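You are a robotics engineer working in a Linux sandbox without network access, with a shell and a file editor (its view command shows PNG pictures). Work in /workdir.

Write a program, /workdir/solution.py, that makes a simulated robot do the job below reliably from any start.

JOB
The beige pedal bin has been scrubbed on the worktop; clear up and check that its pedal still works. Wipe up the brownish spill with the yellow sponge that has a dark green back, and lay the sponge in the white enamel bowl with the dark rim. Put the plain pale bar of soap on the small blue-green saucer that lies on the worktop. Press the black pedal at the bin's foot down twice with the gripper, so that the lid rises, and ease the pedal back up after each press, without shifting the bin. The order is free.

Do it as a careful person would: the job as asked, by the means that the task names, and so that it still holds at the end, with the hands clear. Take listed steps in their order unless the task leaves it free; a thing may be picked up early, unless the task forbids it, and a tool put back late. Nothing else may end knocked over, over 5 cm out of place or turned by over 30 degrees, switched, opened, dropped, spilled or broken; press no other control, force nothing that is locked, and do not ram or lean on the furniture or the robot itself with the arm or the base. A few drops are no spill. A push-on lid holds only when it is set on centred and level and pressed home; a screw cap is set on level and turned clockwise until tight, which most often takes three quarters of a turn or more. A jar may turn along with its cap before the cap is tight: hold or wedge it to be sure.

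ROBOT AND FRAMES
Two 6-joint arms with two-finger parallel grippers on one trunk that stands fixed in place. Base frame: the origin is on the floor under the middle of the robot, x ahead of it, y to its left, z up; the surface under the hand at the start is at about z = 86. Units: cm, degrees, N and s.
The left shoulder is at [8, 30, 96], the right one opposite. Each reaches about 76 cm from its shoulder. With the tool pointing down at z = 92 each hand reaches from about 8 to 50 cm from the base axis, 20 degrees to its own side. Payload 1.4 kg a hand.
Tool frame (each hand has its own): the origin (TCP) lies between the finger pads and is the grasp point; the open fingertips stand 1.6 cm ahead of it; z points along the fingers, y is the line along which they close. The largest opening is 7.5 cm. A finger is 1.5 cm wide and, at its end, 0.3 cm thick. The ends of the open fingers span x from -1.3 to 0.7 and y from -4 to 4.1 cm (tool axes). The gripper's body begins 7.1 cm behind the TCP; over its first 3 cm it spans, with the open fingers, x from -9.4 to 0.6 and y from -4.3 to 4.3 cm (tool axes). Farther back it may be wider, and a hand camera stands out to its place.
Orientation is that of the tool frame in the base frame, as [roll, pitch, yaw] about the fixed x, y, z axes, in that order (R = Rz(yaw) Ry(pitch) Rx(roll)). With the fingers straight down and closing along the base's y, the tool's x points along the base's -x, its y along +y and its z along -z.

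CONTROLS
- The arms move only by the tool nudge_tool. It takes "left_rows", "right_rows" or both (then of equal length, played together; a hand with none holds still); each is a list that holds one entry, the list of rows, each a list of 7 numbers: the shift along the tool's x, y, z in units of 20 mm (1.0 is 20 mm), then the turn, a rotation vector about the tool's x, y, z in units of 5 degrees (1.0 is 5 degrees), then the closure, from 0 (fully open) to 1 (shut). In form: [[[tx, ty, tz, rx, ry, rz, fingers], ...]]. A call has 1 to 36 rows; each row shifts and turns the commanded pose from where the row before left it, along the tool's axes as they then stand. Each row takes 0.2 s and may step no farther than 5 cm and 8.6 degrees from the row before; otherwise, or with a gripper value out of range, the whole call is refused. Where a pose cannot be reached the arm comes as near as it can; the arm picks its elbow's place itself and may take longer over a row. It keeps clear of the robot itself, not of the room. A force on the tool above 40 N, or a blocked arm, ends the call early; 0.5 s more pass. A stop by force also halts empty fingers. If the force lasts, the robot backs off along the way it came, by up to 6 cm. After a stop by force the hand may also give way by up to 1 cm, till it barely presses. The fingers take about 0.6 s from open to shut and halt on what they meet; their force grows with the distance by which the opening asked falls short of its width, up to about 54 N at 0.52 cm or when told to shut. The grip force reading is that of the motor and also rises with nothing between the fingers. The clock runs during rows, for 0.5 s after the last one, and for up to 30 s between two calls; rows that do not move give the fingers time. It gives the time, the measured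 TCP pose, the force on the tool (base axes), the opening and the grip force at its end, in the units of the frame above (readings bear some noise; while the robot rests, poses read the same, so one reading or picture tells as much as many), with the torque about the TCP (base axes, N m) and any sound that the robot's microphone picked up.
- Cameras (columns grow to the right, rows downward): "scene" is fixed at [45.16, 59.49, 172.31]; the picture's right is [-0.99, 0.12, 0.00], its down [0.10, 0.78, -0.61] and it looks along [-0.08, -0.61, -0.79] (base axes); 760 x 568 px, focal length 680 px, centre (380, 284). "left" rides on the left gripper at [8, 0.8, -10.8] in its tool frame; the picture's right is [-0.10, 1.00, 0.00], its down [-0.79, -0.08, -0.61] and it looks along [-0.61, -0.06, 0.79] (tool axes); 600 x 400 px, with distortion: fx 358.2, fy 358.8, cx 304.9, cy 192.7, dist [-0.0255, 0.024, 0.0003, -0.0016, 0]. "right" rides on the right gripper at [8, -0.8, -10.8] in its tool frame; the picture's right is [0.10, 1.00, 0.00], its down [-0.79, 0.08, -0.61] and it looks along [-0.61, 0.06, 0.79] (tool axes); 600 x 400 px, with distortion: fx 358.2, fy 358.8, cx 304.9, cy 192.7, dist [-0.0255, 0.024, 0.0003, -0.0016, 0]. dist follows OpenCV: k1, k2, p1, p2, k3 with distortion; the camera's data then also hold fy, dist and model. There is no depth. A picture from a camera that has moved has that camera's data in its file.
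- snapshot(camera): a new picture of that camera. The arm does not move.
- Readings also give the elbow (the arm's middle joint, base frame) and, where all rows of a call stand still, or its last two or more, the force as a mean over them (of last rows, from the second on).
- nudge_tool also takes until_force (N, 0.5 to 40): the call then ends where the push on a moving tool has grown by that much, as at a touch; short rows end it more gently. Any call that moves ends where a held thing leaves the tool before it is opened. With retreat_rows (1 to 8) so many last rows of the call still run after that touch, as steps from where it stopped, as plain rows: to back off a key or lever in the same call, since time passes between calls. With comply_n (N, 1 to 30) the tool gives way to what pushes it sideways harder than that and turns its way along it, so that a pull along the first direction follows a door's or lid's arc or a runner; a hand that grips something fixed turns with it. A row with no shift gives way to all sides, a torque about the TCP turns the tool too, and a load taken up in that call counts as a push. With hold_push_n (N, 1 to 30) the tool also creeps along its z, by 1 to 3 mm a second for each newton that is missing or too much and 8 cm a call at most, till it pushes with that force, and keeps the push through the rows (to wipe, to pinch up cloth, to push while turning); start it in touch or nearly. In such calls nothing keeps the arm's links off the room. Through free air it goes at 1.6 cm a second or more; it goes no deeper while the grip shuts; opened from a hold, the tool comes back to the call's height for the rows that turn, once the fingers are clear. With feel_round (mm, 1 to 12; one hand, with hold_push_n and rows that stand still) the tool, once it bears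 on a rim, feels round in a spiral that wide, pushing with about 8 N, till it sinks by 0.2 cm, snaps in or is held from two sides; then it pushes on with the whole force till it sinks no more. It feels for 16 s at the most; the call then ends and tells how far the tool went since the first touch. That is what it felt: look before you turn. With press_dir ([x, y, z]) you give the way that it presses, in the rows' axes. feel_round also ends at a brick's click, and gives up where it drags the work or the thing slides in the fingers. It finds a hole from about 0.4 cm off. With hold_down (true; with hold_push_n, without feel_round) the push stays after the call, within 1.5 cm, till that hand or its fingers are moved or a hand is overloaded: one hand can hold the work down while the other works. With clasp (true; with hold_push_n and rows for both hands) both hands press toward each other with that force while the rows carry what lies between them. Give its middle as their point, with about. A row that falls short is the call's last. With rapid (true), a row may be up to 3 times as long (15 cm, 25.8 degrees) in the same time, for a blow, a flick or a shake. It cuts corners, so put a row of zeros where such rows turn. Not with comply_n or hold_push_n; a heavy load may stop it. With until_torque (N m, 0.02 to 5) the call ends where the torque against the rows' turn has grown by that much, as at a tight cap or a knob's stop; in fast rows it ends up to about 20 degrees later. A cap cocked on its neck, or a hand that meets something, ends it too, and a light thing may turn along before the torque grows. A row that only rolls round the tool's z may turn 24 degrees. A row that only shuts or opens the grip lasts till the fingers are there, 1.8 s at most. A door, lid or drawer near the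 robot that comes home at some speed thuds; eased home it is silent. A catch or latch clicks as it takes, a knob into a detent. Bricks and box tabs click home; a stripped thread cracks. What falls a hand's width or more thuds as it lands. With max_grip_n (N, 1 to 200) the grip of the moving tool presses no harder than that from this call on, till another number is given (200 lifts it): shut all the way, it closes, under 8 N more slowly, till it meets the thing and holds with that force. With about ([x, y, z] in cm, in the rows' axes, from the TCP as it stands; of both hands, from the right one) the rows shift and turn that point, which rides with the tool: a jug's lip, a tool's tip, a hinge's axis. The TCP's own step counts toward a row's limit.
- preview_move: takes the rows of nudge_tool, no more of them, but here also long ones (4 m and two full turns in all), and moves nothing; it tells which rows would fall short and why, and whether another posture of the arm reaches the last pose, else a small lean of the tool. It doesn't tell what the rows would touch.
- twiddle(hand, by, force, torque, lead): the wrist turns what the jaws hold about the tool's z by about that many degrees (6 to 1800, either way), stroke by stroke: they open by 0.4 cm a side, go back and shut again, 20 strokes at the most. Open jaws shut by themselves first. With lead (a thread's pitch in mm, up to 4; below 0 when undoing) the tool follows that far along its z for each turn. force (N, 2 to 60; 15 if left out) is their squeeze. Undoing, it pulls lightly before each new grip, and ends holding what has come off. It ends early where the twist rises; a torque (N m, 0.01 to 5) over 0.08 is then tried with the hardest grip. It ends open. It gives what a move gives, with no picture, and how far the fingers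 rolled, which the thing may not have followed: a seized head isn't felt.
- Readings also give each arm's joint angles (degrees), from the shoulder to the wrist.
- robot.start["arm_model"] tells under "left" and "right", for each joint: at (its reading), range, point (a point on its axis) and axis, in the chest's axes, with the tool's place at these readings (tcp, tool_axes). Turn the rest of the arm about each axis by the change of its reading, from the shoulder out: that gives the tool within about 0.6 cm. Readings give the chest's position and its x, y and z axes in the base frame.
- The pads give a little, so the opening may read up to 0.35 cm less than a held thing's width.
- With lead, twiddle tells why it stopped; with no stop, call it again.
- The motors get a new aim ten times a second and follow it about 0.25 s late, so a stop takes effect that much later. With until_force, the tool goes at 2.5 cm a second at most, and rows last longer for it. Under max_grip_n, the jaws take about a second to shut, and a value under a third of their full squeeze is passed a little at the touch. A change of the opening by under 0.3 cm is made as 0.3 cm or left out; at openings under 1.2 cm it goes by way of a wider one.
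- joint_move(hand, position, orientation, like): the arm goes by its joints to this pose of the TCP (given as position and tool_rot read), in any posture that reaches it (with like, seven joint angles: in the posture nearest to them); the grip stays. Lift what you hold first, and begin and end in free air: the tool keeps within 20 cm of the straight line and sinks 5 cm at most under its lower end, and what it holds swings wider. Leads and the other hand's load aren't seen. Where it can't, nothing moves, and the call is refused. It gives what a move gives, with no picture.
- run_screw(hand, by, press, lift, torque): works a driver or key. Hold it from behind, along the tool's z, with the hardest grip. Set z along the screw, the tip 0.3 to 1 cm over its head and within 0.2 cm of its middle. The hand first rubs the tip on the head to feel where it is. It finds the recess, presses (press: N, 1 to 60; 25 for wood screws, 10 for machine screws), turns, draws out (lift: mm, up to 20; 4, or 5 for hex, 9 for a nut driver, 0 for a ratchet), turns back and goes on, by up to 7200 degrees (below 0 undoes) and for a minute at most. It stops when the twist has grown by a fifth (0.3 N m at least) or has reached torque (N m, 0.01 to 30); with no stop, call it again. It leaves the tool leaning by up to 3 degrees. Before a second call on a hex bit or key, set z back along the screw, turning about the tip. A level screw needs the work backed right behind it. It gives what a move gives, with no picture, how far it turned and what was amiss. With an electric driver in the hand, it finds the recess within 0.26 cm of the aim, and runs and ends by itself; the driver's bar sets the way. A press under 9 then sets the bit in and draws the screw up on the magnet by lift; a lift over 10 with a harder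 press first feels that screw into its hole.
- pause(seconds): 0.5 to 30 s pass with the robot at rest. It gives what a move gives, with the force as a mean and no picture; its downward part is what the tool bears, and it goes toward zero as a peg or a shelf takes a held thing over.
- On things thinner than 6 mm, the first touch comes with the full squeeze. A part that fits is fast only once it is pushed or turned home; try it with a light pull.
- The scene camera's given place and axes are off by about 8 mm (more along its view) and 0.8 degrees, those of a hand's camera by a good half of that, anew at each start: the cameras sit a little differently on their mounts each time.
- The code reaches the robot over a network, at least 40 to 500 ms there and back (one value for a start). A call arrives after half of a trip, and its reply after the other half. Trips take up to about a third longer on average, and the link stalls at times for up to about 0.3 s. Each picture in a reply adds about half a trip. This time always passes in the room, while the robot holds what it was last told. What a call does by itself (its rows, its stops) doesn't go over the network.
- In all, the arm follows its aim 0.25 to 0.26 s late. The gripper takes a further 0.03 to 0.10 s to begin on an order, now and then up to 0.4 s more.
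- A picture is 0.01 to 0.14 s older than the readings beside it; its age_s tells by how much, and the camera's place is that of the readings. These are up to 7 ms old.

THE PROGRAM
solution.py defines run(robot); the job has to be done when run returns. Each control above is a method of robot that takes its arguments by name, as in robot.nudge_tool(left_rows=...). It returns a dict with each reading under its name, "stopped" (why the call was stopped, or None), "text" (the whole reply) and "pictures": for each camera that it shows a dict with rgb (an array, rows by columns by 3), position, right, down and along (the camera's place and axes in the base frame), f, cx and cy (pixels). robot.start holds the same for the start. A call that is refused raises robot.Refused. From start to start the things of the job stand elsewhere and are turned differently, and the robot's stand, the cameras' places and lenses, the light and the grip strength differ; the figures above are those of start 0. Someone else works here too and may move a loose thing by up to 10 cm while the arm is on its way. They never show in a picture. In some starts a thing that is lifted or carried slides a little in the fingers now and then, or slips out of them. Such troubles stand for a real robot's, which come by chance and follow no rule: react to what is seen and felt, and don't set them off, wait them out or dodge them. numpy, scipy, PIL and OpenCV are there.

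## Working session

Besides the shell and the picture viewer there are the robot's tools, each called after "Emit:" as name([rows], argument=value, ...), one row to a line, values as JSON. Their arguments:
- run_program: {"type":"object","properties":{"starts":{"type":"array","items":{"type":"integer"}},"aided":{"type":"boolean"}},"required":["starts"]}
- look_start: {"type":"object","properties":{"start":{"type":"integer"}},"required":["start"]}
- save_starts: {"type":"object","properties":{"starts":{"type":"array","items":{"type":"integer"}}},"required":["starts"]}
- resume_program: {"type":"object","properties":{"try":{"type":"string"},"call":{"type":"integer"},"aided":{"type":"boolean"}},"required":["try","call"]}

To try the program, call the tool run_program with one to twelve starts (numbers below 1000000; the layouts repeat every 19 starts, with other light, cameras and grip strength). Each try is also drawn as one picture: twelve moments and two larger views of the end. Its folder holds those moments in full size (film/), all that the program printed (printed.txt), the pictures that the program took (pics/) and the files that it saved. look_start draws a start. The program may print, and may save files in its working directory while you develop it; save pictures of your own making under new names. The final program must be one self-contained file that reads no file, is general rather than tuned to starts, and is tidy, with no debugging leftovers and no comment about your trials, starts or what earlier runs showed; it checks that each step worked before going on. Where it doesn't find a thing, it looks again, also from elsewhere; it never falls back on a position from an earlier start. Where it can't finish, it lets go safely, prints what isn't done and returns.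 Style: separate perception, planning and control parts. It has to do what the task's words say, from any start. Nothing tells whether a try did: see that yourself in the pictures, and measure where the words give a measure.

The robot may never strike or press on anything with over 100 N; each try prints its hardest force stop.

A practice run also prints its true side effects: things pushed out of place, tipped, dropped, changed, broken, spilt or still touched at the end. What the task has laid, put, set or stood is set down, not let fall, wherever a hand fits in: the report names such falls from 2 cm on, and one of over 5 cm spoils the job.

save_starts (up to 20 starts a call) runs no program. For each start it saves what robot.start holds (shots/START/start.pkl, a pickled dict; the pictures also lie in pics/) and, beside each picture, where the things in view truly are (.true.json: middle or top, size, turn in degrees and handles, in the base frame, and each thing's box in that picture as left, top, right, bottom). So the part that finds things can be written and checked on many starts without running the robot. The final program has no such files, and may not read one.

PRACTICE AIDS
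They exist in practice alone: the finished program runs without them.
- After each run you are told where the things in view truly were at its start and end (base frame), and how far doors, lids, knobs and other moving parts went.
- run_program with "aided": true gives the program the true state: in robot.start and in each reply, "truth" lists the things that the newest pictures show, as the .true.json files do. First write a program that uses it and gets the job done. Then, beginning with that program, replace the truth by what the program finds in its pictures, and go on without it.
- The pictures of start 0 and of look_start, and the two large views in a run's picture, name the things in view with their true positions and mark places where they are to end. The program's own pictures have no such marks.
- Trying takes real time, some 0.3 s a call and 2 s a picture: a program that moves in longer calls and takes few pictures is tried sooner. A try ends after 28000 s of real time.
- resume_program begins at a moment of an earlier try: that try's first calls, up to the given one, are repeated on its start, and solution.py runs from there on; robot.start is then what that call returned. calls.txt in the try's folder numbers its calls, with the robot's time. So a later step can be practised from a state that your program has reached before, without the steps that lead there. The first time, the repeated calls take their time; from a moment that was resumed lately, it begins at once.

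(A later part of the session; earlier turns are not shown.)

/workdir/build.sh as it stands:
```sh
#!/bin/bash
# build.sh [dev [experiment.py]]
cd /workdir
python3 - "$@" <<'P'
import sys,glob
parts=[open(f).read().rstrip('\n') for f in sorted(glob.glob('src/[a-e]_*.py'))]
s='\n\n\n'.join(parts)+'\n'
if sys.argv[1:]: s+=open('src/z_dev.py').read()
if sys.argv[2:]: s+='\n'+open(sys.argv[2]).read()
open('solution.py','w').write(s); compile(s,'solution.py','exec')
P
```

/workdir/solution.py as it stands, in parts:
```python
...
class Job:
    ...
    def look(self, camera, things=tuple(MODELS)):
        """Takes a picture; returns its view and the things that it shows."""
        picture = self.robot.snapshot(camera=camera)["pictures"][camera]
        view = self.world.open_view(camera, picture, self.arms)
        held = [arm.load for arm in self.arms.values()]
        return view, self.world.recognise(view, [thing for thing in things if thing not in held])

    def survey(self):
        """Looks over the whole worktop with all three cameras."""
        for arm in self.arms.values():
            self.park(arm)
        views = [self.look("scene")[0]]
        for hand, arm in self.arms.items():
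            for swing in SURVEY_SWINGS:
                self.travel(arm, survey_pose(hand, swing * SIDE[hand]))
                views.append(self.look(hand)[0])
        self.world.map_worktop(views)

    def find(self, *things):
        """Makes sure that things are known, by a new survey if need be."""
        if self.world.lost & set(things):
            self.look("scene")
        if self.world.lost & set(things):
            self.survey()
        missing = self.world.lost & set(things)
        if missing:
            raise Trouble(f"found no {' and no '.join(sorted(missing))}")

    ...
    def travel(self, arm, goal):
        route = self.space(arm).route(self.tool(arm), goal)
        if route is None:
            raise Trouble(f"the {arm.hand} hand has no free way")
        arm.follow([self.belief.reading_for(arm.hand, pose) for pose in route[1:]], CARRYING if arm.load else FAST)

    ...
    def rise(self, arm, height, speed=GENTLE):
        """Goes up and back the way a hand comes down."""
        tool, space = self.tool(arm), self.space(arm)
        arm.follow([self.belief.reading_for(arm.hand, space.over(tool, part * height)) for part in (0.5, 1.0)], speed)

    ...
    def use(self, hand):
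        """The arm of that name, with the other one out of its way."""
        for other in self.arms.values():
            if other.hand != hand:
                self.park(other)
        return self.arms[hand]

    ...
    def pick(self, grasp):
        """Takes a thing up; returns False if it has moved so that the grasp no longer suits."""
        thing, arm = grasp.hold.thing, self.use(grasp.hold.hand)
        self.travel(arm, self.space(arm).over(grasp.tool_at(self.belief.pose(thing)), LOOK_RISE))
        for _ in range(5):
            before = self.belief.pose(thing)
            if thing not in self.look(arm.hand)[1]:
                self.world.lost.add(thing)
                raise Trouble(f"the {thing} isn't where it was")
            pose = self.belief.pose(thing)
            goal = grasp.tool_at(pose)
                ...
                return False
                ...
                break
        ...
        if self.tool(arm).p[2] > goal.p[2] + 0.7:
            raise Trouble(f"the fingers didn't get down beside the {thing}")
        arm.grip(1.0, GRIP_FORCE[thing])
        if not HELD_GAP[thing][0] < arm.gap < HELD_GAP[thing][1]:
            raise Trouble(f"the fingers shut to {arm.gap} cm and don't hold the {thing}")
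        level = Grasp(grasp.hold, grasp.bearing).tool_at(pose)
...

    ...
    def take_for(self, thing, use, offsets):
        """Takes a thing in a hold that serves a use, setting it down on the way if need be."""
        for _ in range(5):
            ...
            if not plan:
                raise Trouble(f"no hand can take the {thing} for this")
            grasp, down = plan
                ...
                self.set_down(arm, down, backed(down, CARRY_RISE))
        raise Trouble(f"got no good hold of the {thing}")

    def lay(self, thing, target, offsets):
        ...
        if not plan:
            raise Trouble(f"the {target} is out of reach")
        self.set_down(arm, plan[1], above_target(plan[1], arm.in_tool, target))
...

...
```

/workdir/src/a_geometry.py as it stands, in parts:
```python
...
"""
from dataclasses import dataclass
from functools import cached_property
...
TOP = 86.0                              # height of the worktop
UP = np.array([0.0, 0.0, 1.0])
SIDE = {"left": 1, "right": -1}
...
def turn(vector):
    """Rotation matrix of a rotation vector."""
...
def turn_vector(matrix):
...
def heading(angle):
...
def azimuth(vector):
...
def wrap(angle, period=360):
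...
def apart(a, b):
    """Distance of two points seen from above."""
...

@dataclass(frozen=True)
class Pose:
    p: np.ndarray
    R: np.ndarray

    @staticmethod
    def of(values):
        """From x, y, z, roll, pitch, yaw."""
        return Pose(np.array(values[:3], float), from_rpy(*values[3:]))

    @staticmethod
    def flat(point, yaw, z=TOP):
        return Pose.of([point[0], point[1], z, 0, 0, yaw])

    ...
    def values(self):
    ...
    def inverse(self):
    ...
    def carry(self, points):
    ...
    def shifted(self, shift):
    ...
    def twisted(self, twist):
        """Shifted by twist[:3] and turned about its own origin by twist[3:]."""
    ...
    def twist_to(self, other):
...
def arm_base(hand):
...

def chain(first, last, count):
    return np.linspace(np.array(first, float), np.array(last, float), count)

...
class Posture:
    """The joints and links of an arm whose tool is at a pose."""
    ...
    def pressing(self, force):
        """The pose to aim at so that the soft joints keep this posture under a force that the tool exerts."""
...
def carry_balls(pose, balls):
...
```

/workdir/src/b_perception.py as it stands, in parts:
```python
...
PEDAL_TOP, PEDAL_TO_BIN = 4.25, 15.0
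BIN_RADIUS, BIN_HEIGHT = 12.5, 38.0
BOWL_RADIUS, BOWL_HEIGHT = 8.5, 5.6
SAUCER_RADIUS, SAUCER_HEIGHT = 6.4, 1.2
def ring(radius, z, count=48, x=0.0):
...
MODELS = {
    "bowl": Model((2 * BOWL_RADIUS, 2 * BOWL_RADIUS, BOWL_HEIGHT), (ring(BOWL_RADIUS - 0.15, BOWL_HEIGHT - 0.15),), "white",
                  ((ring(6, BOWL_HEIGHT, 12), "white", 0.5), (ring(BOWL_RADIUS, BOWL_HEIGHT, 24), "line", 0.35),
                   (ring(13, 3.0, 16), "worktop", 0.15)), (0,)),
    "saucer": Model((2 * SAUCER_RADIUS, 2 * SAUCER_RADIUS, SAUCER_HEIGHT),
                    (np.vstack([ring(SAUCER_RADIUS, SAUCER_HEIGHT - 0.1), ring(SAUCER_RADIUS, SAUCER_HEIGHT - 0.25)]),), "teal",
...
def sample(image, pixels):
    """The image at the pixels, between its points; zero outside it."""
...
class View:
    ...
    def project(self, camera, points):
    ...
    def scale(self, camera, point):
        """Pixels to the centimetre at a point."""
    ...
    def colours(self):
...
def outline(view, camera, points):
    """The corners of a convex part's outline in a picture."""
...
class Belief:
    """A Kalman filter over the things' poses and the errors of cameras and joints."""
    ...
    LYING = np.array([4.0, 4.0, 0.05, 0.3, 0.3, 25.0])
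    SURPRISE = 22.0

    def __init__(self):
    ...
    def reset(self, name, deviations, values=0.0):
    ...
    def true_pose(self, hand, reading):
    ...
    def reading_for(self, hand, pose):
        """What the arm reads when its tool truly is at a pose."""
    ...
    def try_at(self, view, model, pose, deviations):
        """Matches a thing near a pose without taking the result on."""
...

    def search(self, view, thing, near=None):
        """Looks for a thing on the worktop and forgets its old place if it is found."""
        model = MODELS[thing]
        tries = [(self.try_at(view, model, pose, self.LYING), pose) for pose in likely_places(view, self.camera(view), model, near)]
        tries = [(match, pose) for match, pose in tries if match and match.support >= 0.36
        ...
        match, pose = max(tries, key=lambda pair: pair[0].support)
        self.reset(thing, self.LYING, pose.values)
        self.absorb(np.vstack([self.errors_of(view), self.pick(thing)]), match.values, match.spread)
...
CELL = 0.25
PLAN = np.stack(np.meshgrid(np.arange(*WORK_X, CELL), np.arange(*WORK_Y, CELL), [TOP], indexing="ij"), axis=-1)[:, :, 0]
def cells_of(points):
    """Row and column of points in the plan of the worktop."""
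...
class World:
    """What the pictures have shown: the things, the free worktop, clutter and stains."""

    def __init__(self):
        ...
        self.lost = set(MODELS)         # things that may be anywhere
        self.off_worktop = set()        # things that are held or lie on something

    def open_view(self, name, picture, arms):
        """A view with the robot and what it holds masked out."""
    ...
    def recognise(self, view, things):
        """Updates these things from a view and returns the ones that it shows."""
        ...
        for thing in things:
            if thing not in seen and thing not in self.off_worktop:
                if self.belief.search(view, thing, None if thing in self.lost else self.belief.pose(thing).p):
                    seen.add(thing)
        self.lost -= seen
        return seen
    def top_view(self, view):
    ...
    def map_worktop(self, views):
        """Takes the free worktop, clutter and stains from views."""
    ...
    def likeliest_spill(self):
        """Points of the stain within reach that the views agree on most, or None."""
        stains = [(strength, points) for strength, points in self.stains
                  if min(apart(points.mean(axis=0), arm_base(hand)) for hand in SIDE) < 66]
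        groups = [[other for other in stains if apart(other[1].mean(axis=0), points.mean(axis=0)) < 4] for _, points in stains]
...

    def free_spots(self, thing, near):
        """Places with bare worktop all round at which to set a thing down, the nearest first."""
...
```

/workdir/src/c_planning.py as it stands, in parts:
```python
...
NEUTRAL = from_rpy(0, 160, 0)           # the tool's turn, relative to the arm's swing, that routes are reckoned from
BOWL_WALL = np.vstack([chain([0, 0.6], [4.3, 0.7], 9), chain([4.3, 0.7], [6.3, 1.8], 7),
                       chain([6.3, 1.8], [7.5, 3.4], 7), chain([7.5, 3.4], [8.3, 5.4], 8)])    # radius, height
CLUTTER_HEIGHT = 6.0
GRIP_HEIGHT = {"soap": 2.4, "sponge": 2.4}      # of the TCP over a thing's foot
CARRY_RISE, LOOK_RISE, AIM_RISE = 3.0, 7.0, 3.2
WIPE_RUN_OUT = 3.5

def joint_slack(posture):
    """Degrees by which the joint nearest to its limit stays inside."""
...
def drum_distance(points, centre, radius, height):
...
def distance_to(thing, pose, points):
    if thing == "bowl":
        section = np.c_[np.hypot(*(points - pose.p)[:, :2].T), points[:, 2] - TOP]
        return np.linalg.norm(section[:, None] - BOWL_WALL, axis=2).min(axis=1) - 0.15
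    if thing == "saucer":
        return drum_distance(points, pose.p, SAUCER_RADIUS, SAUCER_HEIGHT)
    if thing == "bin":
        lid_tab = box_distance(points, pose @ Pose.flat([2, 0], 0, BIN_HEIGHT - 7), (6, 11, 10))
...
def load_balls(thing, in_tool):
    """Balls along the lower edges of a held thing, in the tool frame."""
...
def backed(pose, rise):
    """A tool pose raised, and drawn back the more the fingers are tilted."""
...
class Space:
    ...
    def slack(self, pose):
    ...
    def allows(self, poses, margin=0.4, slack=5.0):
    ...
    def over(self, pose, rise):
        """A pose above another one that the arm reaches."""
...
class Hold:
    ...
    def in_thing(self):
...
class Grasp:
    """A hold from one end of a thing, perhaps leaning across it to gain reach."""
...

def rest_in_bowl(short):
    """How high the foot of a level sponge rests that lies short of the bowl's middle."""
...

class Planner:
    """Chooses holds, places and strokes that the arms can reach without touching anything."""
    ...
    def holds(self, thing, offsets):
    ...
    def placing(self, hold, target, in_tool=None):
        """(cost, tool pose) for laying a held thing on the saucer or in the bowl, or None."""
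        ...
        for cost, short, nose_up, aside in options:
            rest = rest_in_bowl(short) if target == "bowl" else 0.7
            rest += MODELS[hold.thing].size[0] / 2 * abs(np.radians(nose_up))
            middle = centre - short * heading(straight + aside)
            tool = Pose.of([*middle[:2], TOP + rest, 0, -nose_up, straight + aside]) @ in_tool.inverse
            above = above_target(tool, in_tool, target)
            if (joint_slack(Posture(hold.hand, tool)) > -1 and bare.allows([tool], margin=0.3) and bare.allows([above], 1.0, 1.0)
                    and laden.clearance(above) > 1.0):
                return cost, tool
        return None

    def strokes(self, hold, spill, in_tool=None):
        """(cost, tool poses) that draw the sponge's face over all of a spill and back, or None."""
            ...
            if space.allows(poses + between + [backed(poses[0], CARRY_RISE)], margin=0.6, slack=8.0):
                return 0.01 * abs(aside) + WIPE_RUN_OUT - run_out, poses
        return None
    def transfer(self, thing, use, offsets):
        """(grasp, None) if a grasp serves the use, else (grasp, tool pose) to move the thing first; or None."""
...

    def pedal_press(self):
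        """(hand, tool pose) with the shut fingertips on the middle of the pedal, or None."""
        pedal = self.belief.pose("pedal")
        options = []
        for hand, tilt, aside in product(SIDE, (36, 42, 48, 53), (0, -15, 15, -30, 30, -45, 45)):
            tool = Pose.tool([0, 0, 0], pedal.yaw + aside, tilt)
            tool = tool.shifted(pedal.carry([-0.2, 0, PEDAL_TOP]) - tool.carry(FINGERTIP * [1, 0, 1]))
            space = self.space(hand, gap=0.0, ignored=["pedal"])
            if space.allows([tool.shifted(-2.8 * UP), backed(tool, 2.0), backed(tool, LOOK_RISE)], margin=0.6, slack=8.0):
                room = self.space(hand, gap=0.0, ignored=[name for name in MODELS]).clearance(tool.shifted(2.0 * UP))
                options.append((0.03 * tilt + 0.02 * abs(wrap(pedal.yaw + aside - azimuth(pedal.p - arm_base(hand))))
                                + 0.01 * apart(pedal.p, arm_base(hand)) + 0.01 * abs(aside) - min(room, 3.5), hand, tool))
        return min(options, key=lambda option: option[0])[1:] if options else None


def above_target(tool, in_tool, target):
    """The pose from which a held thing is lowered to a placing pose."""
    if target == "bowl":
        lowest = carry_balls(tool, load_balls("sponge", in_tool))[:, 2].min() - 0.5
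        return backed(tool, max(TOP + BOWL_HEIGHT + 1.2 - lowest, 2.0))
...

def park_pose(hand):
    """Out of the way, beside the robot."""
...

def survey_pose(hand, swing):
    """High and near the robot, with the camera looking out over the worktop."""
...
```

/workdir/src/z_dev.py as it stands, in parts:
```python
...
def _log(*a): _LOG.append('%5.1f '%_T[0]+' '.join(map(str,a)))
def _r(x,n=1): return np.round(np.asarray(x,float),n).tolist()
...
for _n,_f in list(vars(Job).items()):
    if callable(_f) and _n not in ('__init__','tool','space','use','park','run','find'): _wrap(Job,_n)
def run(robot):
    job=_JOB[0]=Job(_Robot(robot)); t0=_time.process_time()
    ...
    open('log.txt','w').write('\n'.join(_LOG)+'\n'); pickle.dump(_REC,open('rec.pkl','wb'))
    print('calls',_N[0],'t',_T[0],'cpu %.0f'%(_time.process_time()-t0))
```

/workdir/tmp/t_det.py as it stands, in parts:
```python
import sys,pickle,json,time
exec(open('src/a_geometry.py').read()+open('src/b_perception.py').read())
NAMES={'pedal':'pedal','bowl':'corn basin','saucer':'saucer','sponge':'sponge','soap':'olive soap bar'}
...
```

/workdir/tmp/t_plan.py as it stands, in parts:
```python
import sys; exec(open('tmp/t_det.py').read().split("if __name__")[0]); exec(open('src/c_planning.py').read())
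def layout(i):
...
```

View /workdir/tmp/v.png

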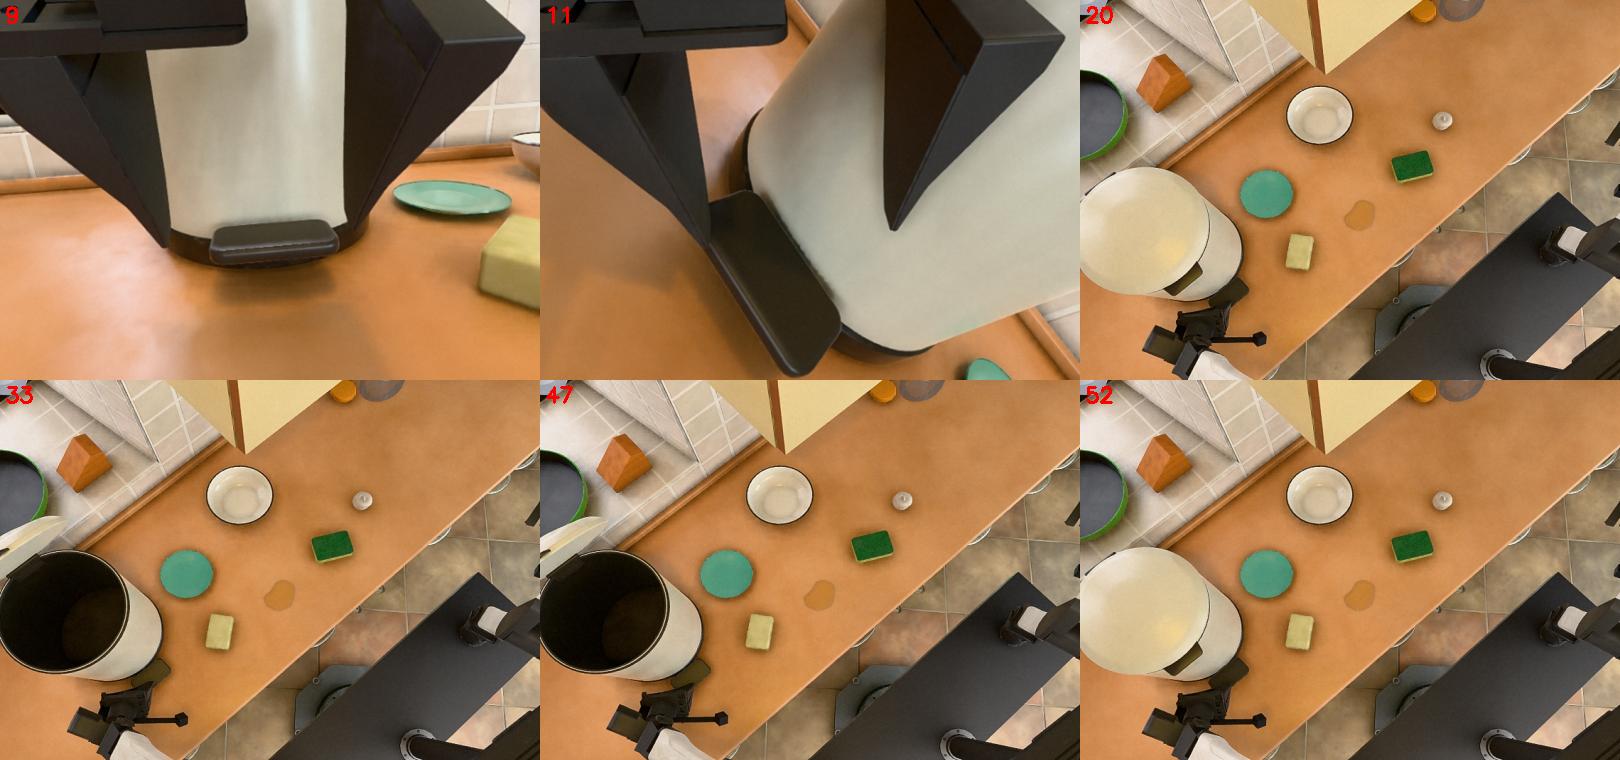

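```bash
cd /workdir && python3 - <<'E'
s=open('src/c_planning.py').read()
a=s.index('BOWL_WALL ='); b=s.index('CLUTTER_HEIGHT')
s=s[:a]+'''WALLS = {name: np.vstack([chain(a, b, 9) for a, b in zip(section, section[1:])]) for name, section in {
    "bowl": ((0, 0.7), (4.3, 0.8), (5.5, 1.0), (6.5, 1.9), (7.4, 3.2), (8.3, 5.4)),
    "saucer": ((0, 0.8), (5.0, 0.9), (6.3, 1.05))}.items()}     # radius and height along a section
'''+s[b:]
s=s.replace('''    if thing == "bowl":
        section = np.c_[np.hypot(*(points - pose.p)[:, :2].T), points[:, 2] - TOP]
        return np.linalg.norm(section[:, None] - BOWL_WALL, axis=2).min(axis=1) - 0.15
    if thing == "saucer":
        return drum_distance(points, pose.p, SAUCER_RADIUS, SAUCER_HEIGHT)
''','''    if thing in WALLS:
        section = np.c_[np.hypot(*(points - pose.p)[:, :2].T), points[:, 2] - TOP]
        return np.linalg.norm(section[:, None] - WALLS[thing], axis=2).min(axis=1) - 0.15
''')
a=s.index('def rest_in_bowl'); b=s.index('class Planner')
s=s[:a]+'''def rest_height(thing, target, short):
    """How high the foot of a level thing rests that lies short of a dish's middle."""
    length, width, _ = MODELS[thing].size
    return float(np.interp(np.hypot(length / 2 + short, width / 2) - 0.3, *WALLS[target].T)) + 0.1


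def above_target(tool, thing, in_tool, target):
    """The pose, clear of a dish's rim, from which a held thing is lowered to a placing pose."""
    lowest = carry_balls(tool, load_balls(thing, in_tool))[:, 2].min() - 0.5
    return backed(tool, max(TOP + MODELS[target].size[2] + 1.6 - lowest, CARRY_RISE))


'''+s[b:]
a=s.index('def above_target(tool, in_tool, target)'); b=s.index('def park_pose')
s=s[:a]+s[b:]
s=s.replace('''            rest = rest_in_bowl(short) if target == "bowl" else 0.7
            rest += MODELS[hold.thing].size[0] / 2 * abs(np.radians(nose_up))
''','''            rest = rest_height(hold.thing, target, short) + MODELS[hold.thing].size[0] / 2 * abs(np.radians(nose_up))
''').replace("above_target(tool, in_tool, target)","above_target(tool, hold.thing, in_tool, target)")
s=s.replace('''                return cost, tool
        return None

    def strokes''','''                return cost + 0.05 * max(20 - bare.slack(above), 0), tool
        return None

    def strokes''')
s=s.replace("return 0.01 * abs(aside) + WIPE_RUN_OUT - run_out, poses","return 0.01 * abs(aside) + WIPE_RUN_OUT - run_out + 0.03 * max(20 - min(map(space.slack, poses)), 0), poses")
a=s.index('    def pedal_press('); b=s.index('def park_pose')
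s=s[:a]+'''    def pedal_press(self):
        """The press that bends the soft wrist least and keeps clear of the bin, or None."""
        pedal, options = self.belief.pose("pedal"), []
        for hand, aside, tilt, roll, across in product(SIDE, range(-45, 46, 15), range(24, 50, 4), (-90, 90), (-1.5, 0, 1.5)):
            press = Press(hand, Pose.tool([0, 0, 0], aside, tilt).R @ turn([0, 0, roll]), across)
            tool = press.tool_at(pedal)
            posture = Posture(hand, tool)
            if joint_slack(posture) > 12:
                options.append((np.linalg.norm(tool.twist_to(posture.pressing(-16 * UP))[3:]) + 0.3 * abs(across), press))
        for margin, (_, press) in product((2.0, 1.2), sorted(options, key=lambda option: option[0])):
            tool = press.tool_at(pedal)
            shut, wide = (self.space(press.hand, gap=gap, ignored=["pedal"]) for gap in (0.0, 3.0))
            if (wide.allows([tool.shifted(PRESS_RISE * UP)], margin / 2, 8.0) and shut.allows([tool], margin, 8.0)
                    and shut.allows([tool.shifted(-PEDAL_TRAVEL * UP)], 0.5, 8.0)):
                return press
        return None


'''+s[b:]
s=s.replace('''def rest_height(''','''@dataclass(frozen=True)
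class Press:
    """A way to set the shut fingertips on the pedal."""
    hand: str
    axes: np.ndarray    # the tool's, in the pedal's frame
    across: float

    def tool_at(self, pedal):
        tips = self.axes @ [-0.3, 0, 1.6]
        return Pose.flat(pedal.p, pedal.yaw) @ Pose(np.array([-0.2, self.across, PEDAL_TOP]) - tips, self.axes)


def rest_height(''')
s=s.replace("CARRY_RISE, LOOK_RISE, AIM_RISE = 3.0, 7.0, 3.2\n","CARRY_RISE, LOOK_RISE, AIM_RISE, PRESS_RISE = 3.2, 7.0, 3.2, 4.0\nPEDAL_TRAVEL = 2.7\n")
s=s.replace("SURVEY","SURVEY")
open('src/c_planning.py','w').write(s)

s=open('src/b_perception.py').read()
s=s.replace('''    def free_spots(''','''    def leftovers(self, view):
        """Points of the spill's old place that a view shows stained, and the share of that place that it shows."""
        top = self.top_view(view)
        old = np.zeros(PLAN.shape[:2], bool)
        old[cells_of(self.spill)] = True
        near = ndimage.distance_transform_edt(~old) * CELL < 2.5
        stains = [points for _, points in top.stains(least_area=1.5) if near[cells_of(points)].mean() > 0.7]
        return np.vstack([np.zeros((0, 3))] + stains), top.bare[old].mean()

    def sponge_in_bowl(self, view):
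        """Whether a view shows the sponge's green back, and all of it within the bowl's rim."""
        camera, bowl = self.belief.camera(view), self.belief.pose("bowl")
        rim = outline(view, camera, bowl.carry(np.vstack([ring(BOWL_RADIUS, z) for z in (BOWL_HEIGHT, BOWL_HEIGHT + 1.5)])))
        inside = cv2.fillConvexPoly(np.zeros(view.open.shape, np.uint8), rim.clip(-5000, 5000).astype(np.int32), 1) > 0
        labels, _ = ndimage.label(view.colours["green"] * view.open > 0)
        green = np.isin(labels, labels[inside]) & (labels > 0)
        return green.sum() > 8 * view.scale(camera, bowl.p) ** 2 and inside[green].mean() > 0.9

    def lid_darkness(self, view):
        """The share of the bin's top that looks dark, as it does with the lid up; None if it is out of view."""
        points = self.belief.pose("pedal").carry(np.vstack([ring(radius, BIN_HEIGHT - 3.5, 24, PEDAL_TO_BIN) for radius in (3, 6, 9)]))
        camera = self.belief.camera(view)
        pixels = view.project(camera, points)
        seen = sample(view.open, pixels) > 0.99
        return float(sample(view.colours["black"], pixels[seen]).mean()) if seen.mean() > 0.3 and camera.p[2] > points[0, 2] + 10 else None

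    def free_spots(''')
s=s.replace('''    SURPRISE = 22.0
''','''    PROPPED = np.array([4.0, 4.0, 0.7, 7.0, 7.0, 25.0])
    SURPRISE = 22.0
''')
s=s.replace('''    def search(self, view, thing, near=None):''','''    def search(self, view, thing, near=None, deviations=LYING):''').replace("self.try_at(view, model, pose, self.LYING)","self.try_at(view, model, pose, deviations)").replace("self.reset(thing, self.LYING, pose.values)","self.reset(thing, deviations, pose.values)")
s=s.replace('''        self.off_worktop = set()        # things that are held or lie on something
''','''        self.handled = set()            # things that may lie on something else
''')
s=s.replace('''            if thing not in seen and thing not in self.off_worktop:
                if self.belief.search(view, thing, None if thing in self.lost else self.belief.pose(thing).p):
                    seen.add(thing)
''','''            near = None if thing in self.lost else self.belief.pose(thing).p
            if thing not in seen and self.belief.search(view, thing, near, Belief.PROPPED if thing in self.handled else Belief.LYING):
                seen.add(thing)
''')
open('src/b_perception.py','w').write(s)
E
cat > src/d_control.py <<'E'
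# =============================================================================
# Control
# =============================================================================

FAST, CARRYING, GENTLE, EASING = 15.0, 9.0, 4.0, 0.25       # cm a second
ROW_TIME, MOST_ROWS = 0.2, 36


class Trouble(Exception):
    """A step didn't go as planned."""


class Arm:
    """One arm: its readings, the pose that it was last told to take, and what it holds."""

    def __init__(self, robot, hand):
        self.robot, self.hand = robot, hand
        self.closure = 0.0
        self.load, self.in_tool, self.taken_at = None, None, None
        self.read(robot.start)
        self.aim = self.reading

    def read(self, reply):
        self.reading = Pose.of([*reply[self.hand + "_position"], *reply[self.hand + "_tool_rot"]])
        self.gap = reply[self.hand + "_finger_gap"]
        self.force = np.array(reply[self.hand + "_ft_force"])

    @property
    def lag(self):
        """How far the tool stays above its aim; it grows as the tool bears on something."""
        return self.reading.p[2] - self.aim.p[2]

    def send(self, poses, leeway=3.5, **options):
        """Plays one row for each pose; the tool may end that far from the last one."""
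        for first in range(0, len(poses), MOST_ROWS):
            line = [self.aim, *poses[first:first + MOST_ROWS]]
            steps = [a.inverse @ b for a, b in zip(line, line[1:])]
            rows = [[*(step.p / 2).tolist(), *(turn_vector(step.R) / 5).tolist(), self.closure] for step in steps]
            try:
                reply = self.robot.nudge_tool(**{self.hand + "_rows": [rows]}, **options)
            except self.robot.Refused as refusal:
                raise Trouble(f"a move was refused: {refusal}") from refusal
            self.read(reply)
            self.aim = self.reading if reply["stopped"] else line[-1]
            if reply["stopped"]:
                raise Trouble(f"the {self.hand} arm was stopped: {reply['stopped']}")
            if np.linalg.norm(self.reading.twist_to(self.aim) * [1, 1, 1, 0.3, 0.3, 0.3]) > leeway:
                self.aim = Posture(self.hand, self.reading).pressing(-self.force)
                raise Trouble(f"the {self.hand} arm didn't get where it was sent")

    def follow(self, poses, speed, **options):
        """Leads the aim through poses, starting and ending softly."""
        line = [self.aim, *poses]
        twists = [a.twist_to(b) for a, b in zip(line, line[1:])]
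        run = np.cumsum([0] + [max(np.linalg.norm(twist[:3]) / (speed * ROW_TIME), np.linalg.norm(twist[3:]) / 5.5, 1e-6) for twist in twists])
        time = np.linspace(0, 1, int(np.ceil(run[-1])) + 1)[1:]
        marks = np.interp(run[-1] * time ** 2 * (3 - 2 * time), run, np.arange(len(run)))
        legs = np.minimum(marks.astype(int), len(twists) - 1)
        self.send([line[leg].twisted(twists[leg] * (mark - leg)) for mark, leg in zip(marks, legs)], **options)

    def step_to(self, goal, speed=GENTLE):
        """Moves the aim by what the reading lacks, which makes up for sag and friction."""
        self.follow([self.aim.twisted(self.reading.twist_to(goal))], speed)

    def grip(self, closure, force=200):
        self.closure = closure
        self.send([self.aim] * 3, max_grip_n=force)

    def sink(self, depth, step=0.5, firmness=0.55):
        """Goes on down till something bears the tool; tells whether anything did."""
        free = self.lag
        for _ in range(int(np.ceil(depth / step))):
            self.follow([self.aim.shifted(-step * UP)], GENTLE)
            if self.lag > free + firmness:
                return True
        return False


class Treadle:
    """Works a sprung or weighted pedal that the fingertips have just touched."""

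    MOST_FORCE, LEEWAY = 21.0, 12.0

    def __init__(self, arm):
        self.arm, self.first_aim, self.top = arm, arm.aim, arm.reading.p
        self.force = self.depth = 0.0

    @property
    def sunk(self):
        return self.top[2] - self.arm.reading.p[2]

    def aim_at(self, force, depth):
        return Posture(self.arm.hand, self.first_aim.shifted(-depth * UP)).pressing(-force * UP)

    def bear(self, force, depth):
        self.force, self.depth = force, depth
        self.arm.follow([self.aim_at(force, depth)], GENTLE, leeway=self.LEEWAY)

    def press(self):
        """Pushes harder till the pedal gives, then deeper till it meets its stop; tells whether it got there."""
        self.bear(8.0, 0.0)
        while self.force < self.MOST_FORCE and self.depth < PEDAL_TRAVEL + 1 and apart(self.arm.reading.p, self.top) < 1.3:
            before = self.sunk
            if self.sunk > self.depth + 0.4 or self.sunk > PEDAL_TRAVEL - 0.2:
                self.bear(self.force, self.depth + 0.5)
            else:
                self.bear(self.force + 1.5, self.depth)
            if self.sunk > PEDAL_TRAVEL - 0.2 and self.sunk - before < 0.2:
                return True
        return False

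    def ease_up(self):
        """Takes the force off with the pedal down, then lets it rise at a creep."""
        self.bear(1.0, max(self.sunk - 0.4, 0))
        depths = np.arange(self.depth, -1.4, -EASING * ROW_TIME)
        self.arm.send([self.aim_at(1.0, depth) for depth in depths])
E
cat > src/e_job.py <<'E'
# =============================================================================
# The job
# =============================================================================

GRIP_FORCE = {"soap": 35, "sponge": 12}
HELD_GAP = {"soap": (4.7, 6.2), "sponge": (1.0, 6.9)}
SURVEY_SWINGS = (-45, -15, 20)          # toward the arm's own side
ATTEMPTS = 6


class Job:
    def __init__(self, robot):
        self.robot = robot
        self.arms = {hand: Arm(robot, hand) for hand in SIDE}
        self.world = World()
        self.belief = self.world.belief
        self.planner = Planner(self.world)
        self.sought = list(MODELS)      # things that pictures are searched for
        self.presses = 0

    # ---- Looking

    def look(self, camera, things=None):
        """Takes a picture; returns its view and the things that it shows."""
        picture = self.robot.snapshot(camera=camera)["pictures"][camera]
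        view = self.world.open_view(camera, picture, self.arms)
        held = [arm.load for arm in self.arms.values()]
        return view, self.world.recognise(view, [thing for thing in things or self.sought if thing not in held])

    def look_toward(self, point, hand):
        """Takes a picture of a place from high up."""
        arm = self.use(hand)
        self.travel(arm, survey_pose(hand, azimuth(point - arm_base(hand)), apart(point, arm_base(hand))))
        return self.look(hand)

    def survey(self, shift=0):
        """Looks over the whole worktop with all three cameras."""
        for arm in self.arms.values():
            self.park(arm)
        views = [self.look("scene")[0]]
        for hand, swing in product(SIDE, SURVEY_SWINGS):
            self.travel(self.use(hand), survey_pose(hand, (swing + shift) * SIDE[hand]))
            views.append(self.look(hand)[0])
        self.world.map_worktop(views)

    def find(self, *things):
        """Makes sure that things are known, by looking again if need be."""
        for look in (lambda: self.look("scene"), self.survey, lambda: self.survey(-12)):
            if self.world.lost & set(things):
                look()
        missing = self.world.lost & set(things)
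        if missing:
            raise Trouble(f"found no {' and no '.join(sorted(missing))}")

    # ---- Moving

    def tool(self, arm):
        return self.belief.true_pose(arm.hand, arm.reading)

    def space(self, arm):
        load = load_balls(arm.load, arm.in_tool) if arm.load else None
        return self.planner.space(arm.hand, gap=arm.gap, load=load, ignored=[arm.load])

    def follow(self, arm, poses, speed):
        arm.follow([self.belief.reading_for(arm.hand, pose) for pose in poses], speed)

    def travel(self, arm, goal):
        route = self.space(arm).route(self.tool(arm), goal)
        if route is None:
            raise Trouble(f"the {arm.hand} hand has no free way")
        self.follow(arm, route[1:], CARRYING if arm.load else FAST)

    def step_to(self, arm, goal):
        arm.step_to(self.belief.reading_for(arm.hand, goal))

    def rise(self, arm, height, speed=GENTLE):
        """Goes up and back the way a hand comes down."""
        tool, space = self.tool(arm), self.space(arm)
        self.follow(arm, [space.over(tool, part * height) for part in (0.5, 1.0)], speed)

    def park(self, arm):
        if np.linalg.norm(self.tool(arm).p - park_pose(arm.hand).p) > 4:
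            self.travel(arm, park_pose(arm.hand))

    def use(self, hand):
        """The arm of that name, with the other one out of its way."""
        for other in self.arms.values():
            if other.hand != hand:
                self.park(other)
        return self.arms[hand]

    # ---- Handling

    def line_up(self, arm, grasp):
        """Brings the open fingers just over a thing; returns False if it has moved too far for this grasp."""
        thing = grasp.hold.thing
        self.travel(arm, self.space(arm).over(grasp.tool_at(self.belief.pose(thing)), LOOK_RISE))
        for _ in range(5):
            before = self.belief.pose(thing)
            if thing not in self.look(arm.hand)[1]:
                self.world.lost.add(thing)
                raise Trouble(f"the {thing} isn't where it was")
            pose = self.belief.pose(thing)
            if apart(before.p, pose.p) > 2.5 or abs(wrap(before.yaw - pose.yaw, 180)) > 15:
                self.rise(arm, 2.0)
                return False
            goal = backed(grasp.tool_at(pose), AIM_RISE)
            miss = self.tool(arm).twist_to(goal)
            if np.linalg.norm(miss[:3]) < 1.2 and abs(miss[:3] @ goal.R[:, 1]) < 0.35 and abs(miss[5]) < 3:
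                break
            if miss[2] < -2:
                self.step_to(arm, backed(goal, 1.2))
            self.step_to(arm, goal)
        return True

    def pick(self, arm, grasp):
        """Takes up the thing over which the fingers are lined up."""
        thing = grasp.hold.thing
        pose = self.belief.pose(thing)
        goal = grasp.tool_at(pose)
        self.step_to(arm, backed(goal, 1.5))
        self.step_to(arm, goal)
        if self.tool(arm).p[2] > goal.p[2] + 0.7:
            raise Trouble(f"the fingers didn't get down beside the {thing}")
        arm.grip(1.0, GRIP_FORCE[thing])
        if not HELD_GAP[thing][0] < arm.gap < HELD_GAP[thing][1]:
            raise Trouble(f"the fingers shut to {arm.gap} cm and don't hold the {thing}")
        upright = Grasp(grasp.hold, grasp.bearing).tool_at(pose)
        miss = upright.inverse.carry(self.tool(arm).p) * [1, 0, 1]
        arm.load, arm.in_tool, arm.taken_at = thing, grasp.hold.in_thing.inverse.shifted(-miss), upright
        self.rise(arm, CARRY_RISE)

    def lower(self, arm, goal, above):
        """Comes down from above to a tool pose and on till the load rests."""
        self.step_to(arm, goal.twisted(goal.twist_to(above) * 1.4 / (above.p[2] - goal.p[2])))
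        if not arm.sink(4.0):
            raise Trouble(f"the {arm.load} met nothing to rest on")

    def let_go(self, arm):
        """Opens the fingers and backs off; what they held is expected right there."""
        if arm.load:
            pose = self.tool(arm) @ arm.in_tool
            self.belief.reset(arm.load, [1.2, 1.2, 0.4, 4.0, 4.0, 10.0], Pose.flat(pose.p, pose.yaw, max(pose.p[2], TOP)).values)
            self.world.handled.add(arm.load)
        arm.load = None
        arm.grip(0.0)
        self.rise(arm, LOOK_RISE)

    def set_down(self, arm, goal):
        above = backed(goal, CARRY_RISE)
        self.travel(arm, above)
        self.lower(arm, goal, above)
        self.let_go(arm)

    def take_for(self, thing, use, offsets):
        """Takes a thing in a hold that serves a use, setting it down on the way if need be."""
        for _ in range(ATTEMPTS):
            plan = self.planner.transfer(thing, use, offsets)
            if not plan:
                raise Trouble(f"no hand can take the {thing} for this")
            grasp, down = plan
            arm = self.use(grasp.hold.hand)
            if self.line_up(arm, grasp):
                self.pick(arm, grasp)
                if down is None:
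                    return arm, grasp.hold
                self.set_down(arm, down)
        raise Trouble(f"got no good hold of the {thing}")

    def lay(self, thing, target, offsets):
        """Lays a thing on the saucer or in the bowl; returns the hand that did it."""
        arm, hold = self.take_for(thing, lambda hold: self.planner.placing(hold, target), offsets)
        self.look("scene", [target])
        for _ in range(3):
            before = self.belief.pose(target)
            plan = self.planner.placing(hold, target, arm.in_tool)
            if not plan:
                raise Trouble(f"the {target} is out of reach")
            above = above_target(plan[1], thing, arm.in_tool, target)
            self.travel(arm, above)
            self.look(arm.hand, [target])
            shift = (self.belief.pose(target).p - before.p) * [1, 1, 0]
            if np.linalg.norm(shift) < 1.0:
                break
        self.lower(arm, plan[1].shifted(shift), above.shifted(shift))
        self.let_go(arm)
        return arm.hand

    def recover(self):
        """Puts back what is still held and brings the hands up, after a step went wrong."""
        for arm in self.arms.values():
            thing = arm.load
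            with suppress(Trouble):
                if thing and arm.gap > HELD_GAP[thing][0]:
                    self.set_down(arm, arm.taken_at)
            with suppress(Trouble):
                if arm.load and arm.gap > HELD_GAP[thing][0]:
                    arm.sink(12.0)
            with suppress(Trouble):
                if arm.closure or self.tool(arm).p[2] < TOP + LOOK_RISE:
                    self.let_go(arm)
            if thing:
                self.world.lost.add(thing)

    # ---- The steps

    def soap_on_saucer(self):
        soap, saucer = self.belief.pose("soap"), self.belief.pose("saucer")
        return apart(soap.p, saucer.p) < 2.8 and soap.R[2, 2] > 0.97

    def put_soap_on_saucer(self):
        self.find("soap", "saucer")
        if not self.soap_on_saucer():
            hand = self.lay("soap", "saucer", (0, 1.2, 2.2, 2.8))
            if "soap" not in self.look(hand)[1] and "soap" not in self.look_toward(self.belief.pose("saucer").p, hand)[1]:
                self.world.lost.add("soap")
                raise Trouble("the soap isn't seen where it was laid")
        if not self.soap_on_saucer():
            raise Trouble("the soap lies off the saucer's middle")

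    def wipe(self, points):
        """Draws the sponge over these points and leaves it beside them; returns the hand that did it."""
        arm, hold = self.take_for("sponge", lambda hold: self.planner.strokes(hold, points), (0, 1.0))
        plan = self.planner.strokes(hold, points, arm.in_tool)
        if not plan:
            raise Trouble("the spill is out of reach")
        first, *others = plan[1]
        self.travel(arm, backed(first, CARRY_RISE))
        self.lower(arm, first, backed(first, CARRY_RISE))
        depth = self.belief.reading_for(arm.hand, first).p[2] - arm.aim.p[2] + 0.1
        for corner in (*others, first):
            self.follow(arm, [corner.shifted(-depth * UP)], GENTLE)
        self.step_to(arm, self.tool(arm).shifted(0.3 * UP))
        self.let_go(arm)
        return arm.hand

    def wipe_spill(self):
        self.find("sponge")
        if self.world.spill is None:
            self.survey(-12)
            self.world.spill = self.world.likeliest_spill()
        if self.world.spill is None:
            raise Trouble("found no spill")
        hand = self.wipe(self.world.spill)
        left, shown = self.world.leftovers(self.look_toward(self.world.spill.mean(axis=0), hand)[0])
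        if len(left):
            raise Trouble("some of the spill is left")

    def sponge_in_bowl(self, hand):
        return (self.world.sponge_in_bowl(self.look(hand, ["bowl"])[0])
                or self.world.sponge_in_bowl(self.look_toward(self.belief.pose("bowl").p, hand)[0]))

    def put_sponge_in_bowl(self):
        self.find("bowl")
        if "sponge" in self.world.lost and self.sponge_in_bowl(nearer_hand(self.belief.pose("bowl").p)):
            return
        self.find("sponge")
        if not self.sponge_in_bowl(self.lay("sponge", "bowl", (0, 1.2, 2.2, 3.2))):
            self.world.lost.add("sponge")
            raise Trouble("the sponge isn't seen in the bowl")

    def press_once(self, arm, goal):
        """Presses the pedal to its stop, watches the lid rise and eases the pedal up."""
        for height in (2.4, 1.4, 0.6):
            self.step_to(arm, goal.shifted(height * UP))
        if not arm.sink(2.1, step=0.3, firmness=0.3):
            raise Trouble("the fingers missed the pedal")
        shut = self.world.lid_darkness(self.look("scene", ["saucer"])[0])
        treadle = Treadle(arm)
        down = treadle.press()
        raised = self.world.lid_darkness(self.look("scene", ["saucer"])[0])
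        treadle.ease_up()
        self.follow(arm, [goal.shifted(PRESS_RISE * UP)], GENTLE)
        if not down:
            raise Trouble("the pedal didn't go all the way down")
        if None not in (shut, raised) and raised < shut + 0.15:
            print("The pedal went down to its stop, but the lid wasn't seen to rise.")
        self.presses += 1

    def press_pedal(self):
        self.find("pedal")
        press = self.planner.pedal_press()
        if press is None:
            raise Trouble("no hand reaches the pedal")
        arm = self.use(press.hand)
        arm.grip(0.6)
        self.travel(arm, press.tool_at(self.belief.pose("pedal")).shifted(PRESS_RISE * UP))
        self.look(arm.hand, ["pedal"])
        arm.grip(1.0)
        while self.presses < 2:
            self.press_once(arm, press.tool_at(self.belief.pose("pedal")))
        self.rise(arm, 4.0)
        self.park(arm)
        arm.grip(0.0)

    def attempt(self, step):
        """Repeats a step till it works; returns what last went wrong if it never does."""
        for _ in range(ATTEMPTS):
            try:
                step()
                return None
            except Trouble as trouble:
                failure = trouble
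                self.recover()
        return failure

    def get_ready(self):
        for arm in self.arms.values():
            if self.tool(arm).p[2] < TOP + LOOK_RISE:
                self.rise(arm, 9.0, CARRYING)
        self.survey()
        self.world.spill = self.world.likeliest_spill()

    def stand_clear(self):
        for arm in self.arms.values():
            self.park(arm)

    def run(self):
        steps = (("the look over the worktop", self.get_ready), ("putting the soap on the saucer", self.put_soap_on_saucer),
                 ("wiping up the spill", self.wipe_spill), ("laying the sponge in the bowl", self.put_sponge_in_bowl),
                 ("pressing the pedal twice", self.press_pedal), ("taking the hands away", self.stand_clear))
        for name, step in steps:
            failure = self.attempt(step)
            if failure:
                print(f"Not done: {name} ({failure}).")


def run(robot):
    Job(robot).run()
E
python3 - <<'E'
s=open('/workdir/src/a_geometry.py').read()
s=s.replace("from dataclasses","from contextlib import suppress\nfrom dataclasses").replace('''def chain(first''','''def nearer_hand(point):
    return min(SIDE, key=lambda hand: apart(point, arm_base(hand)))


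def chain(first''')
open('/workdir/src/a_geometry.py','w').write(s)
s=open('/workdir/src/b_perception.py').read()
s=s.replace('''[(strength, points) for strength, points in self.stains
                  if min(apart(points.mean(axis=0), arm_base(hand)) for hand in SIDE) < 66]''','''[(strength, points) for strength, points in self.stains if apart(points[0], arm_base(nearer_hand(points[0]))) < 64]''')
open('/workdir/src/b_perception.py','w').write(s)
s=open('/workdir/src/c_planning.py').read()
a=s.index('def survey_pose')
s=s[:a]+'''def survey_pose(hand, swing, distance=0.0):
    """High and near the robot, with the camera looking out over the worktop, or at a place that far away."""
    return Pose.tool(arm_base(hand) + np.clip(distance - 22, 27, 38) * heading(swing) + 11 * UP, swing, np.interp(distance, [45, 60], [18, 26]))
'''
open('/workdir/src/c_planning.py','w').write(s)
s=open('/workdir/src/z_dev.py').read()
s=s.replace("'park','run','find')","'park','run','follow','attempt','soap_on_saucer')").replace("def run(robot):","""for _n in ('leftovers','sponge_in_bowl','lid_darkness','likeliest_spill'):
    def _w(f,n):
        def g(s,*a):
            r=f(s,*a); _log(n,'=>',(len(r[0])*CELL**2,round(r[1],2)) if n=='leftovers' else (r is not None and (_r(r.mean(0)),len(r)*CELL**2,[(_r(q[0]),_r(q[1].mean(0)[:2],0)) for q in s.stains])) if n=='likeliest_spill' else r); return r
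        return g
    setattr(World,_n,_w(getattr(World,_n),_n))
def run(robot):""").replace("""    print('calls',_N[0],'t',_T[0],'cpu %.0f'%(_time.process_time()-t0))""","""    print('cpu %.0f'%(_time.process_time()-t0),'heard',[r['heard'] for _,_,r in _REC if r.get('heard')],[l[:100] for l in _LOG if 'TROUBLE' in l][:6])""")
open('/workdir/src/z_dev.py','w').write(s)
E
./build.sh dev
```

```text
(no output)
```

Emit:
run_program(starts=[2,14,17], aided=true)

```text
start 2: the program ran to its end; ended at 151 s after 112 calls; force stops 0; side effects: sponge was laid on the spill, not wiped over it; picture: runs/010_start2/film.png
truly, at the start (base frame, cm): sponge middle [45.8, -22.1, 87.6]; corn basin middle [79.0, -17.4, 88.8], turned 89.0 degrees; olive soap bar middle [50.4, 8.1, 87.7], turned -119.0 degrees; saucer middle [65.4, 3.5, 86.6], turned 79.0 degrees; pedal middle [55.0, 30.0, 89.9], turned to -0.0 degrees (shut 0.0, open 6.0); garlic middle [55.0, -40.0, 88.1], turned -90.0 degrees; towel drawer middle [55.5, -9.4, 70.9], slid to 0.0 (shut 0.0, open 35.1); odds drawer middle [55.5, -55.0, 70.8], slid to 0.0 (shut 0.0, open 35.1); utensil drawer middle [55.4, 38.7, 70.8], slid to 0.0 (shut 0.0, open 35.1)
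truly, at the end (base frame, cm): sponge middle [45.8, -22.1, 87.6]; corn basin middle [79.0, -17.4, 88.8], turned 89.0 degrees; olive soap bar middle [50.4, 8.1, 87.7], turned -119.0 degrees; saucer middle [65.4, 3.5, 86.6], turned 79.0 degrees; pedal middle [55.0, 30.0, 89.9], turned to -0.0 degrees (shut 0.0, open 6.0); utensil drawer middle [55.4, 38.7, 70.8], slid to 0.0 (shut 0.0, open 35.1)
truly, parts that move: pedal turns from 0 (shut) to 6 (open) degrees: -0 at the start, -0 to -0 on the way, -0 at the end; towel drawer slides from 0 (shut) to 351 (open) mm: 0 at the start, 0 to 0 on the way, 0 at the end; odds drawer slides from 0 (shut) to 351 (open) mm: 0 at the start, 0 to 0 on the way, 0 at the end; utensil drawer slides from 0 (shut) to 351 (open) mm: 0 at the start, 0 to 0 on the way, 0 at the end
Not done: the look over the worktop (the left arm didn't get where it was sent).
Not done: putting the soap on the saucer (the left arm didn't get where it was sent).
Not done: wiping up the spill (the left arm didn't get where it was sent).
Not done: laying the sponge in the bowl (no hand can take the sponge for this).
Not done: pressing the pedal twice (the left arm didn't get where it was sent).
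Not done: taking the hands away (the left arm didn't get where it was sent).
cpu 14 heard [] ["  0.9 TROUBLE the left arm didn't get where it was sent", "  3.3 TROUBLE the left arm didn't get where it was sent", "  8.0 TROUBLE the left arm didn't get where it was sent", " 10.5 TROUBLE the left arm didn't get where it was sent", " 11.6 TROUBLE the left arm didn't get where it was sent", " 14.0 TROUBLE the left arm didn't get where it was sent"]

start 14: the program ran to its end; ended at 297 s after 160 calls; force stops 0; side effects: none; picture: runs/010_start14/film.png
truly, at the start (base frame, cm): sponge middle [42.3, -2.9, 87.6]; corn basin middle [70.2, -7.4, 88.8], turned 6.0 degrees; olive soap bar middle [46.9, 23.5, 87.7], turned 161.0 degrees; saucer middle [78.1, 24.5, 86.6], turned -49.0 degrees; pedal middle [55.0, 50.0, 89.9], turned to -0.0 degrees (shut 0.0, open 6.0); garlic middle [55.0, -20.0, 88.1], turned -90.0 degrees; odds drawer middle [55.5, -35.0, 70.8], slid to 0.0 (shut 0.0, open 35.1); towel drawer middle [55.5, 10.6, 70.9], slid to 0.0 (shut 0.0, open 35.1); pedal bin middle [70.0, 50.0, 103.2], turned -90.0 degrees; utensil drawer middle [55.4, 58.7, 70.8], slid to 0.0 (shut 0.0, open 35.1)
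truly, at the end (base frame, cm): sponge middle [69.0, -7.8, 89.0]; corn basin middle [70.2, -7.4, 88.8], turned 6.0 degrees; olive soap bar middle [76.7, 24.6, 88.8], turned 176.0 degrees; saucer middle [78.1, 24.5, 86.6], turned -49.0 degrees; pedal middle [55.0, 50.0, 89.9], turned to -0.0 degrees (shut 0.0, open 6.0)
truly, parts that move: pedal turns from 0 (shut) to 6 (open) degrees: -0 at the start, -0 to 6.5 on the way, -0 at the end; odds drawer slides from 0 (shut) to 351 (open) mm: 0 at the start, 0 to 0 on the way, 0 at the end; towel drawer slides from 0 (shut) to 351 (open) mm: 0 at the start, 0 to 0 on the way, 0 at the end; utensil drawer slides from 0 (shut) to 351 (open) mm: 0 at the start, 0 to 0 on the way, 0 at the end; pedal bin lid turns from 0 (shut) to 94 (open) degrees: -0 at the start, -0 to 32.6 on the way, -0 at the end
cpu 11 heard ['click', 'thud', 'click', 'thud'] []

start 17: the program ran to its end; ended at 301 s after 190 calls; force stops 1, the hardest at 40 N; side effects: none; picture: runs/010_start17/film.png
truly, at the start (base frame, cm): sponge middle [49.9, -28.5, 87.6]; corn basin middle [69.3, -27.2, 88.8], turned -74.0 degrees; olive soap bar middle [50.8, 4.5, 87.7], turned -5.0 degrees; saucer middle [67.4, 4.1, 86.6], turned 171.0 degrees; pedal middle [55.0, 30.0, 89.9], turned to -0.0 degrees (shut 0.0, open 6.0); utensil drawer middle [55.4, 38.7, 70.8], slid to 0.0 (shut 0.0, open 35.1); garlic middle [55.0, -40.0, 88.1], turned -90.0 degrees; odds drawer middle [55.5, -55.0, 70.8], slid to 0.0 (shut 0.0, open 35.1); pedal bin middle [70.0, 30.0, 103.2], turned -90.0 degrees
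truly, at the end (base frame, cm): sponge middle [68.9, -27.1, 88.6]; corn basin middle [69.3, -27.2, 88.8], turned -74.0 degrees; olive soap bar middle [67.1, 4.4, 88.8], turned -24.0 degrees; saucer middle [67.4, 4.1, 86.6], turned 171.0 degrees; pedal middle [57.4, 29.2, 89.9], turned to -0.0 degrees (shut 0.0, open 6.0); garlic middle [55.0, -40.0, 88.1], turned -90.0 degrees
truly, parts that move: pedal turns from 0 (shut) to 6 (open) degrees: -0 at the start, -0 to 6.5 on the way, -0 at the end; utensil drawer slides from 0 (shut) to 351 (open) mm: 0 at the start, 0 to 0 on the way, 0 at the end; odds drawer slides from 0 (shut) to 351 (open) mm: 0 at the start, 0 to 0 on the way, 0 at the end; pedal bin lid turns from 0 (shut) to 94 (open) degrees: -0 at the start, -0 to 36.4 on the way, 35.6 at the end; towel drawer slides from 0 (shut) to 351 (open) mm: 0 at the start, 0 to 0 on the way, 0 at the end
cpu 11 heard ['click', 'thud', 'click', 'thud', 'click', 'thud'] ["173.2 TROUBLE the left arm didn't get where it was sent", '174.5 TROUBLE the left arm was stopped: stopped in row 1 (left hand): the force on the tool passed i', '198.0 TROUBLE the left arm was stopped: stopped in row 2 (left hand): the arm was blocked; the comma']
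```

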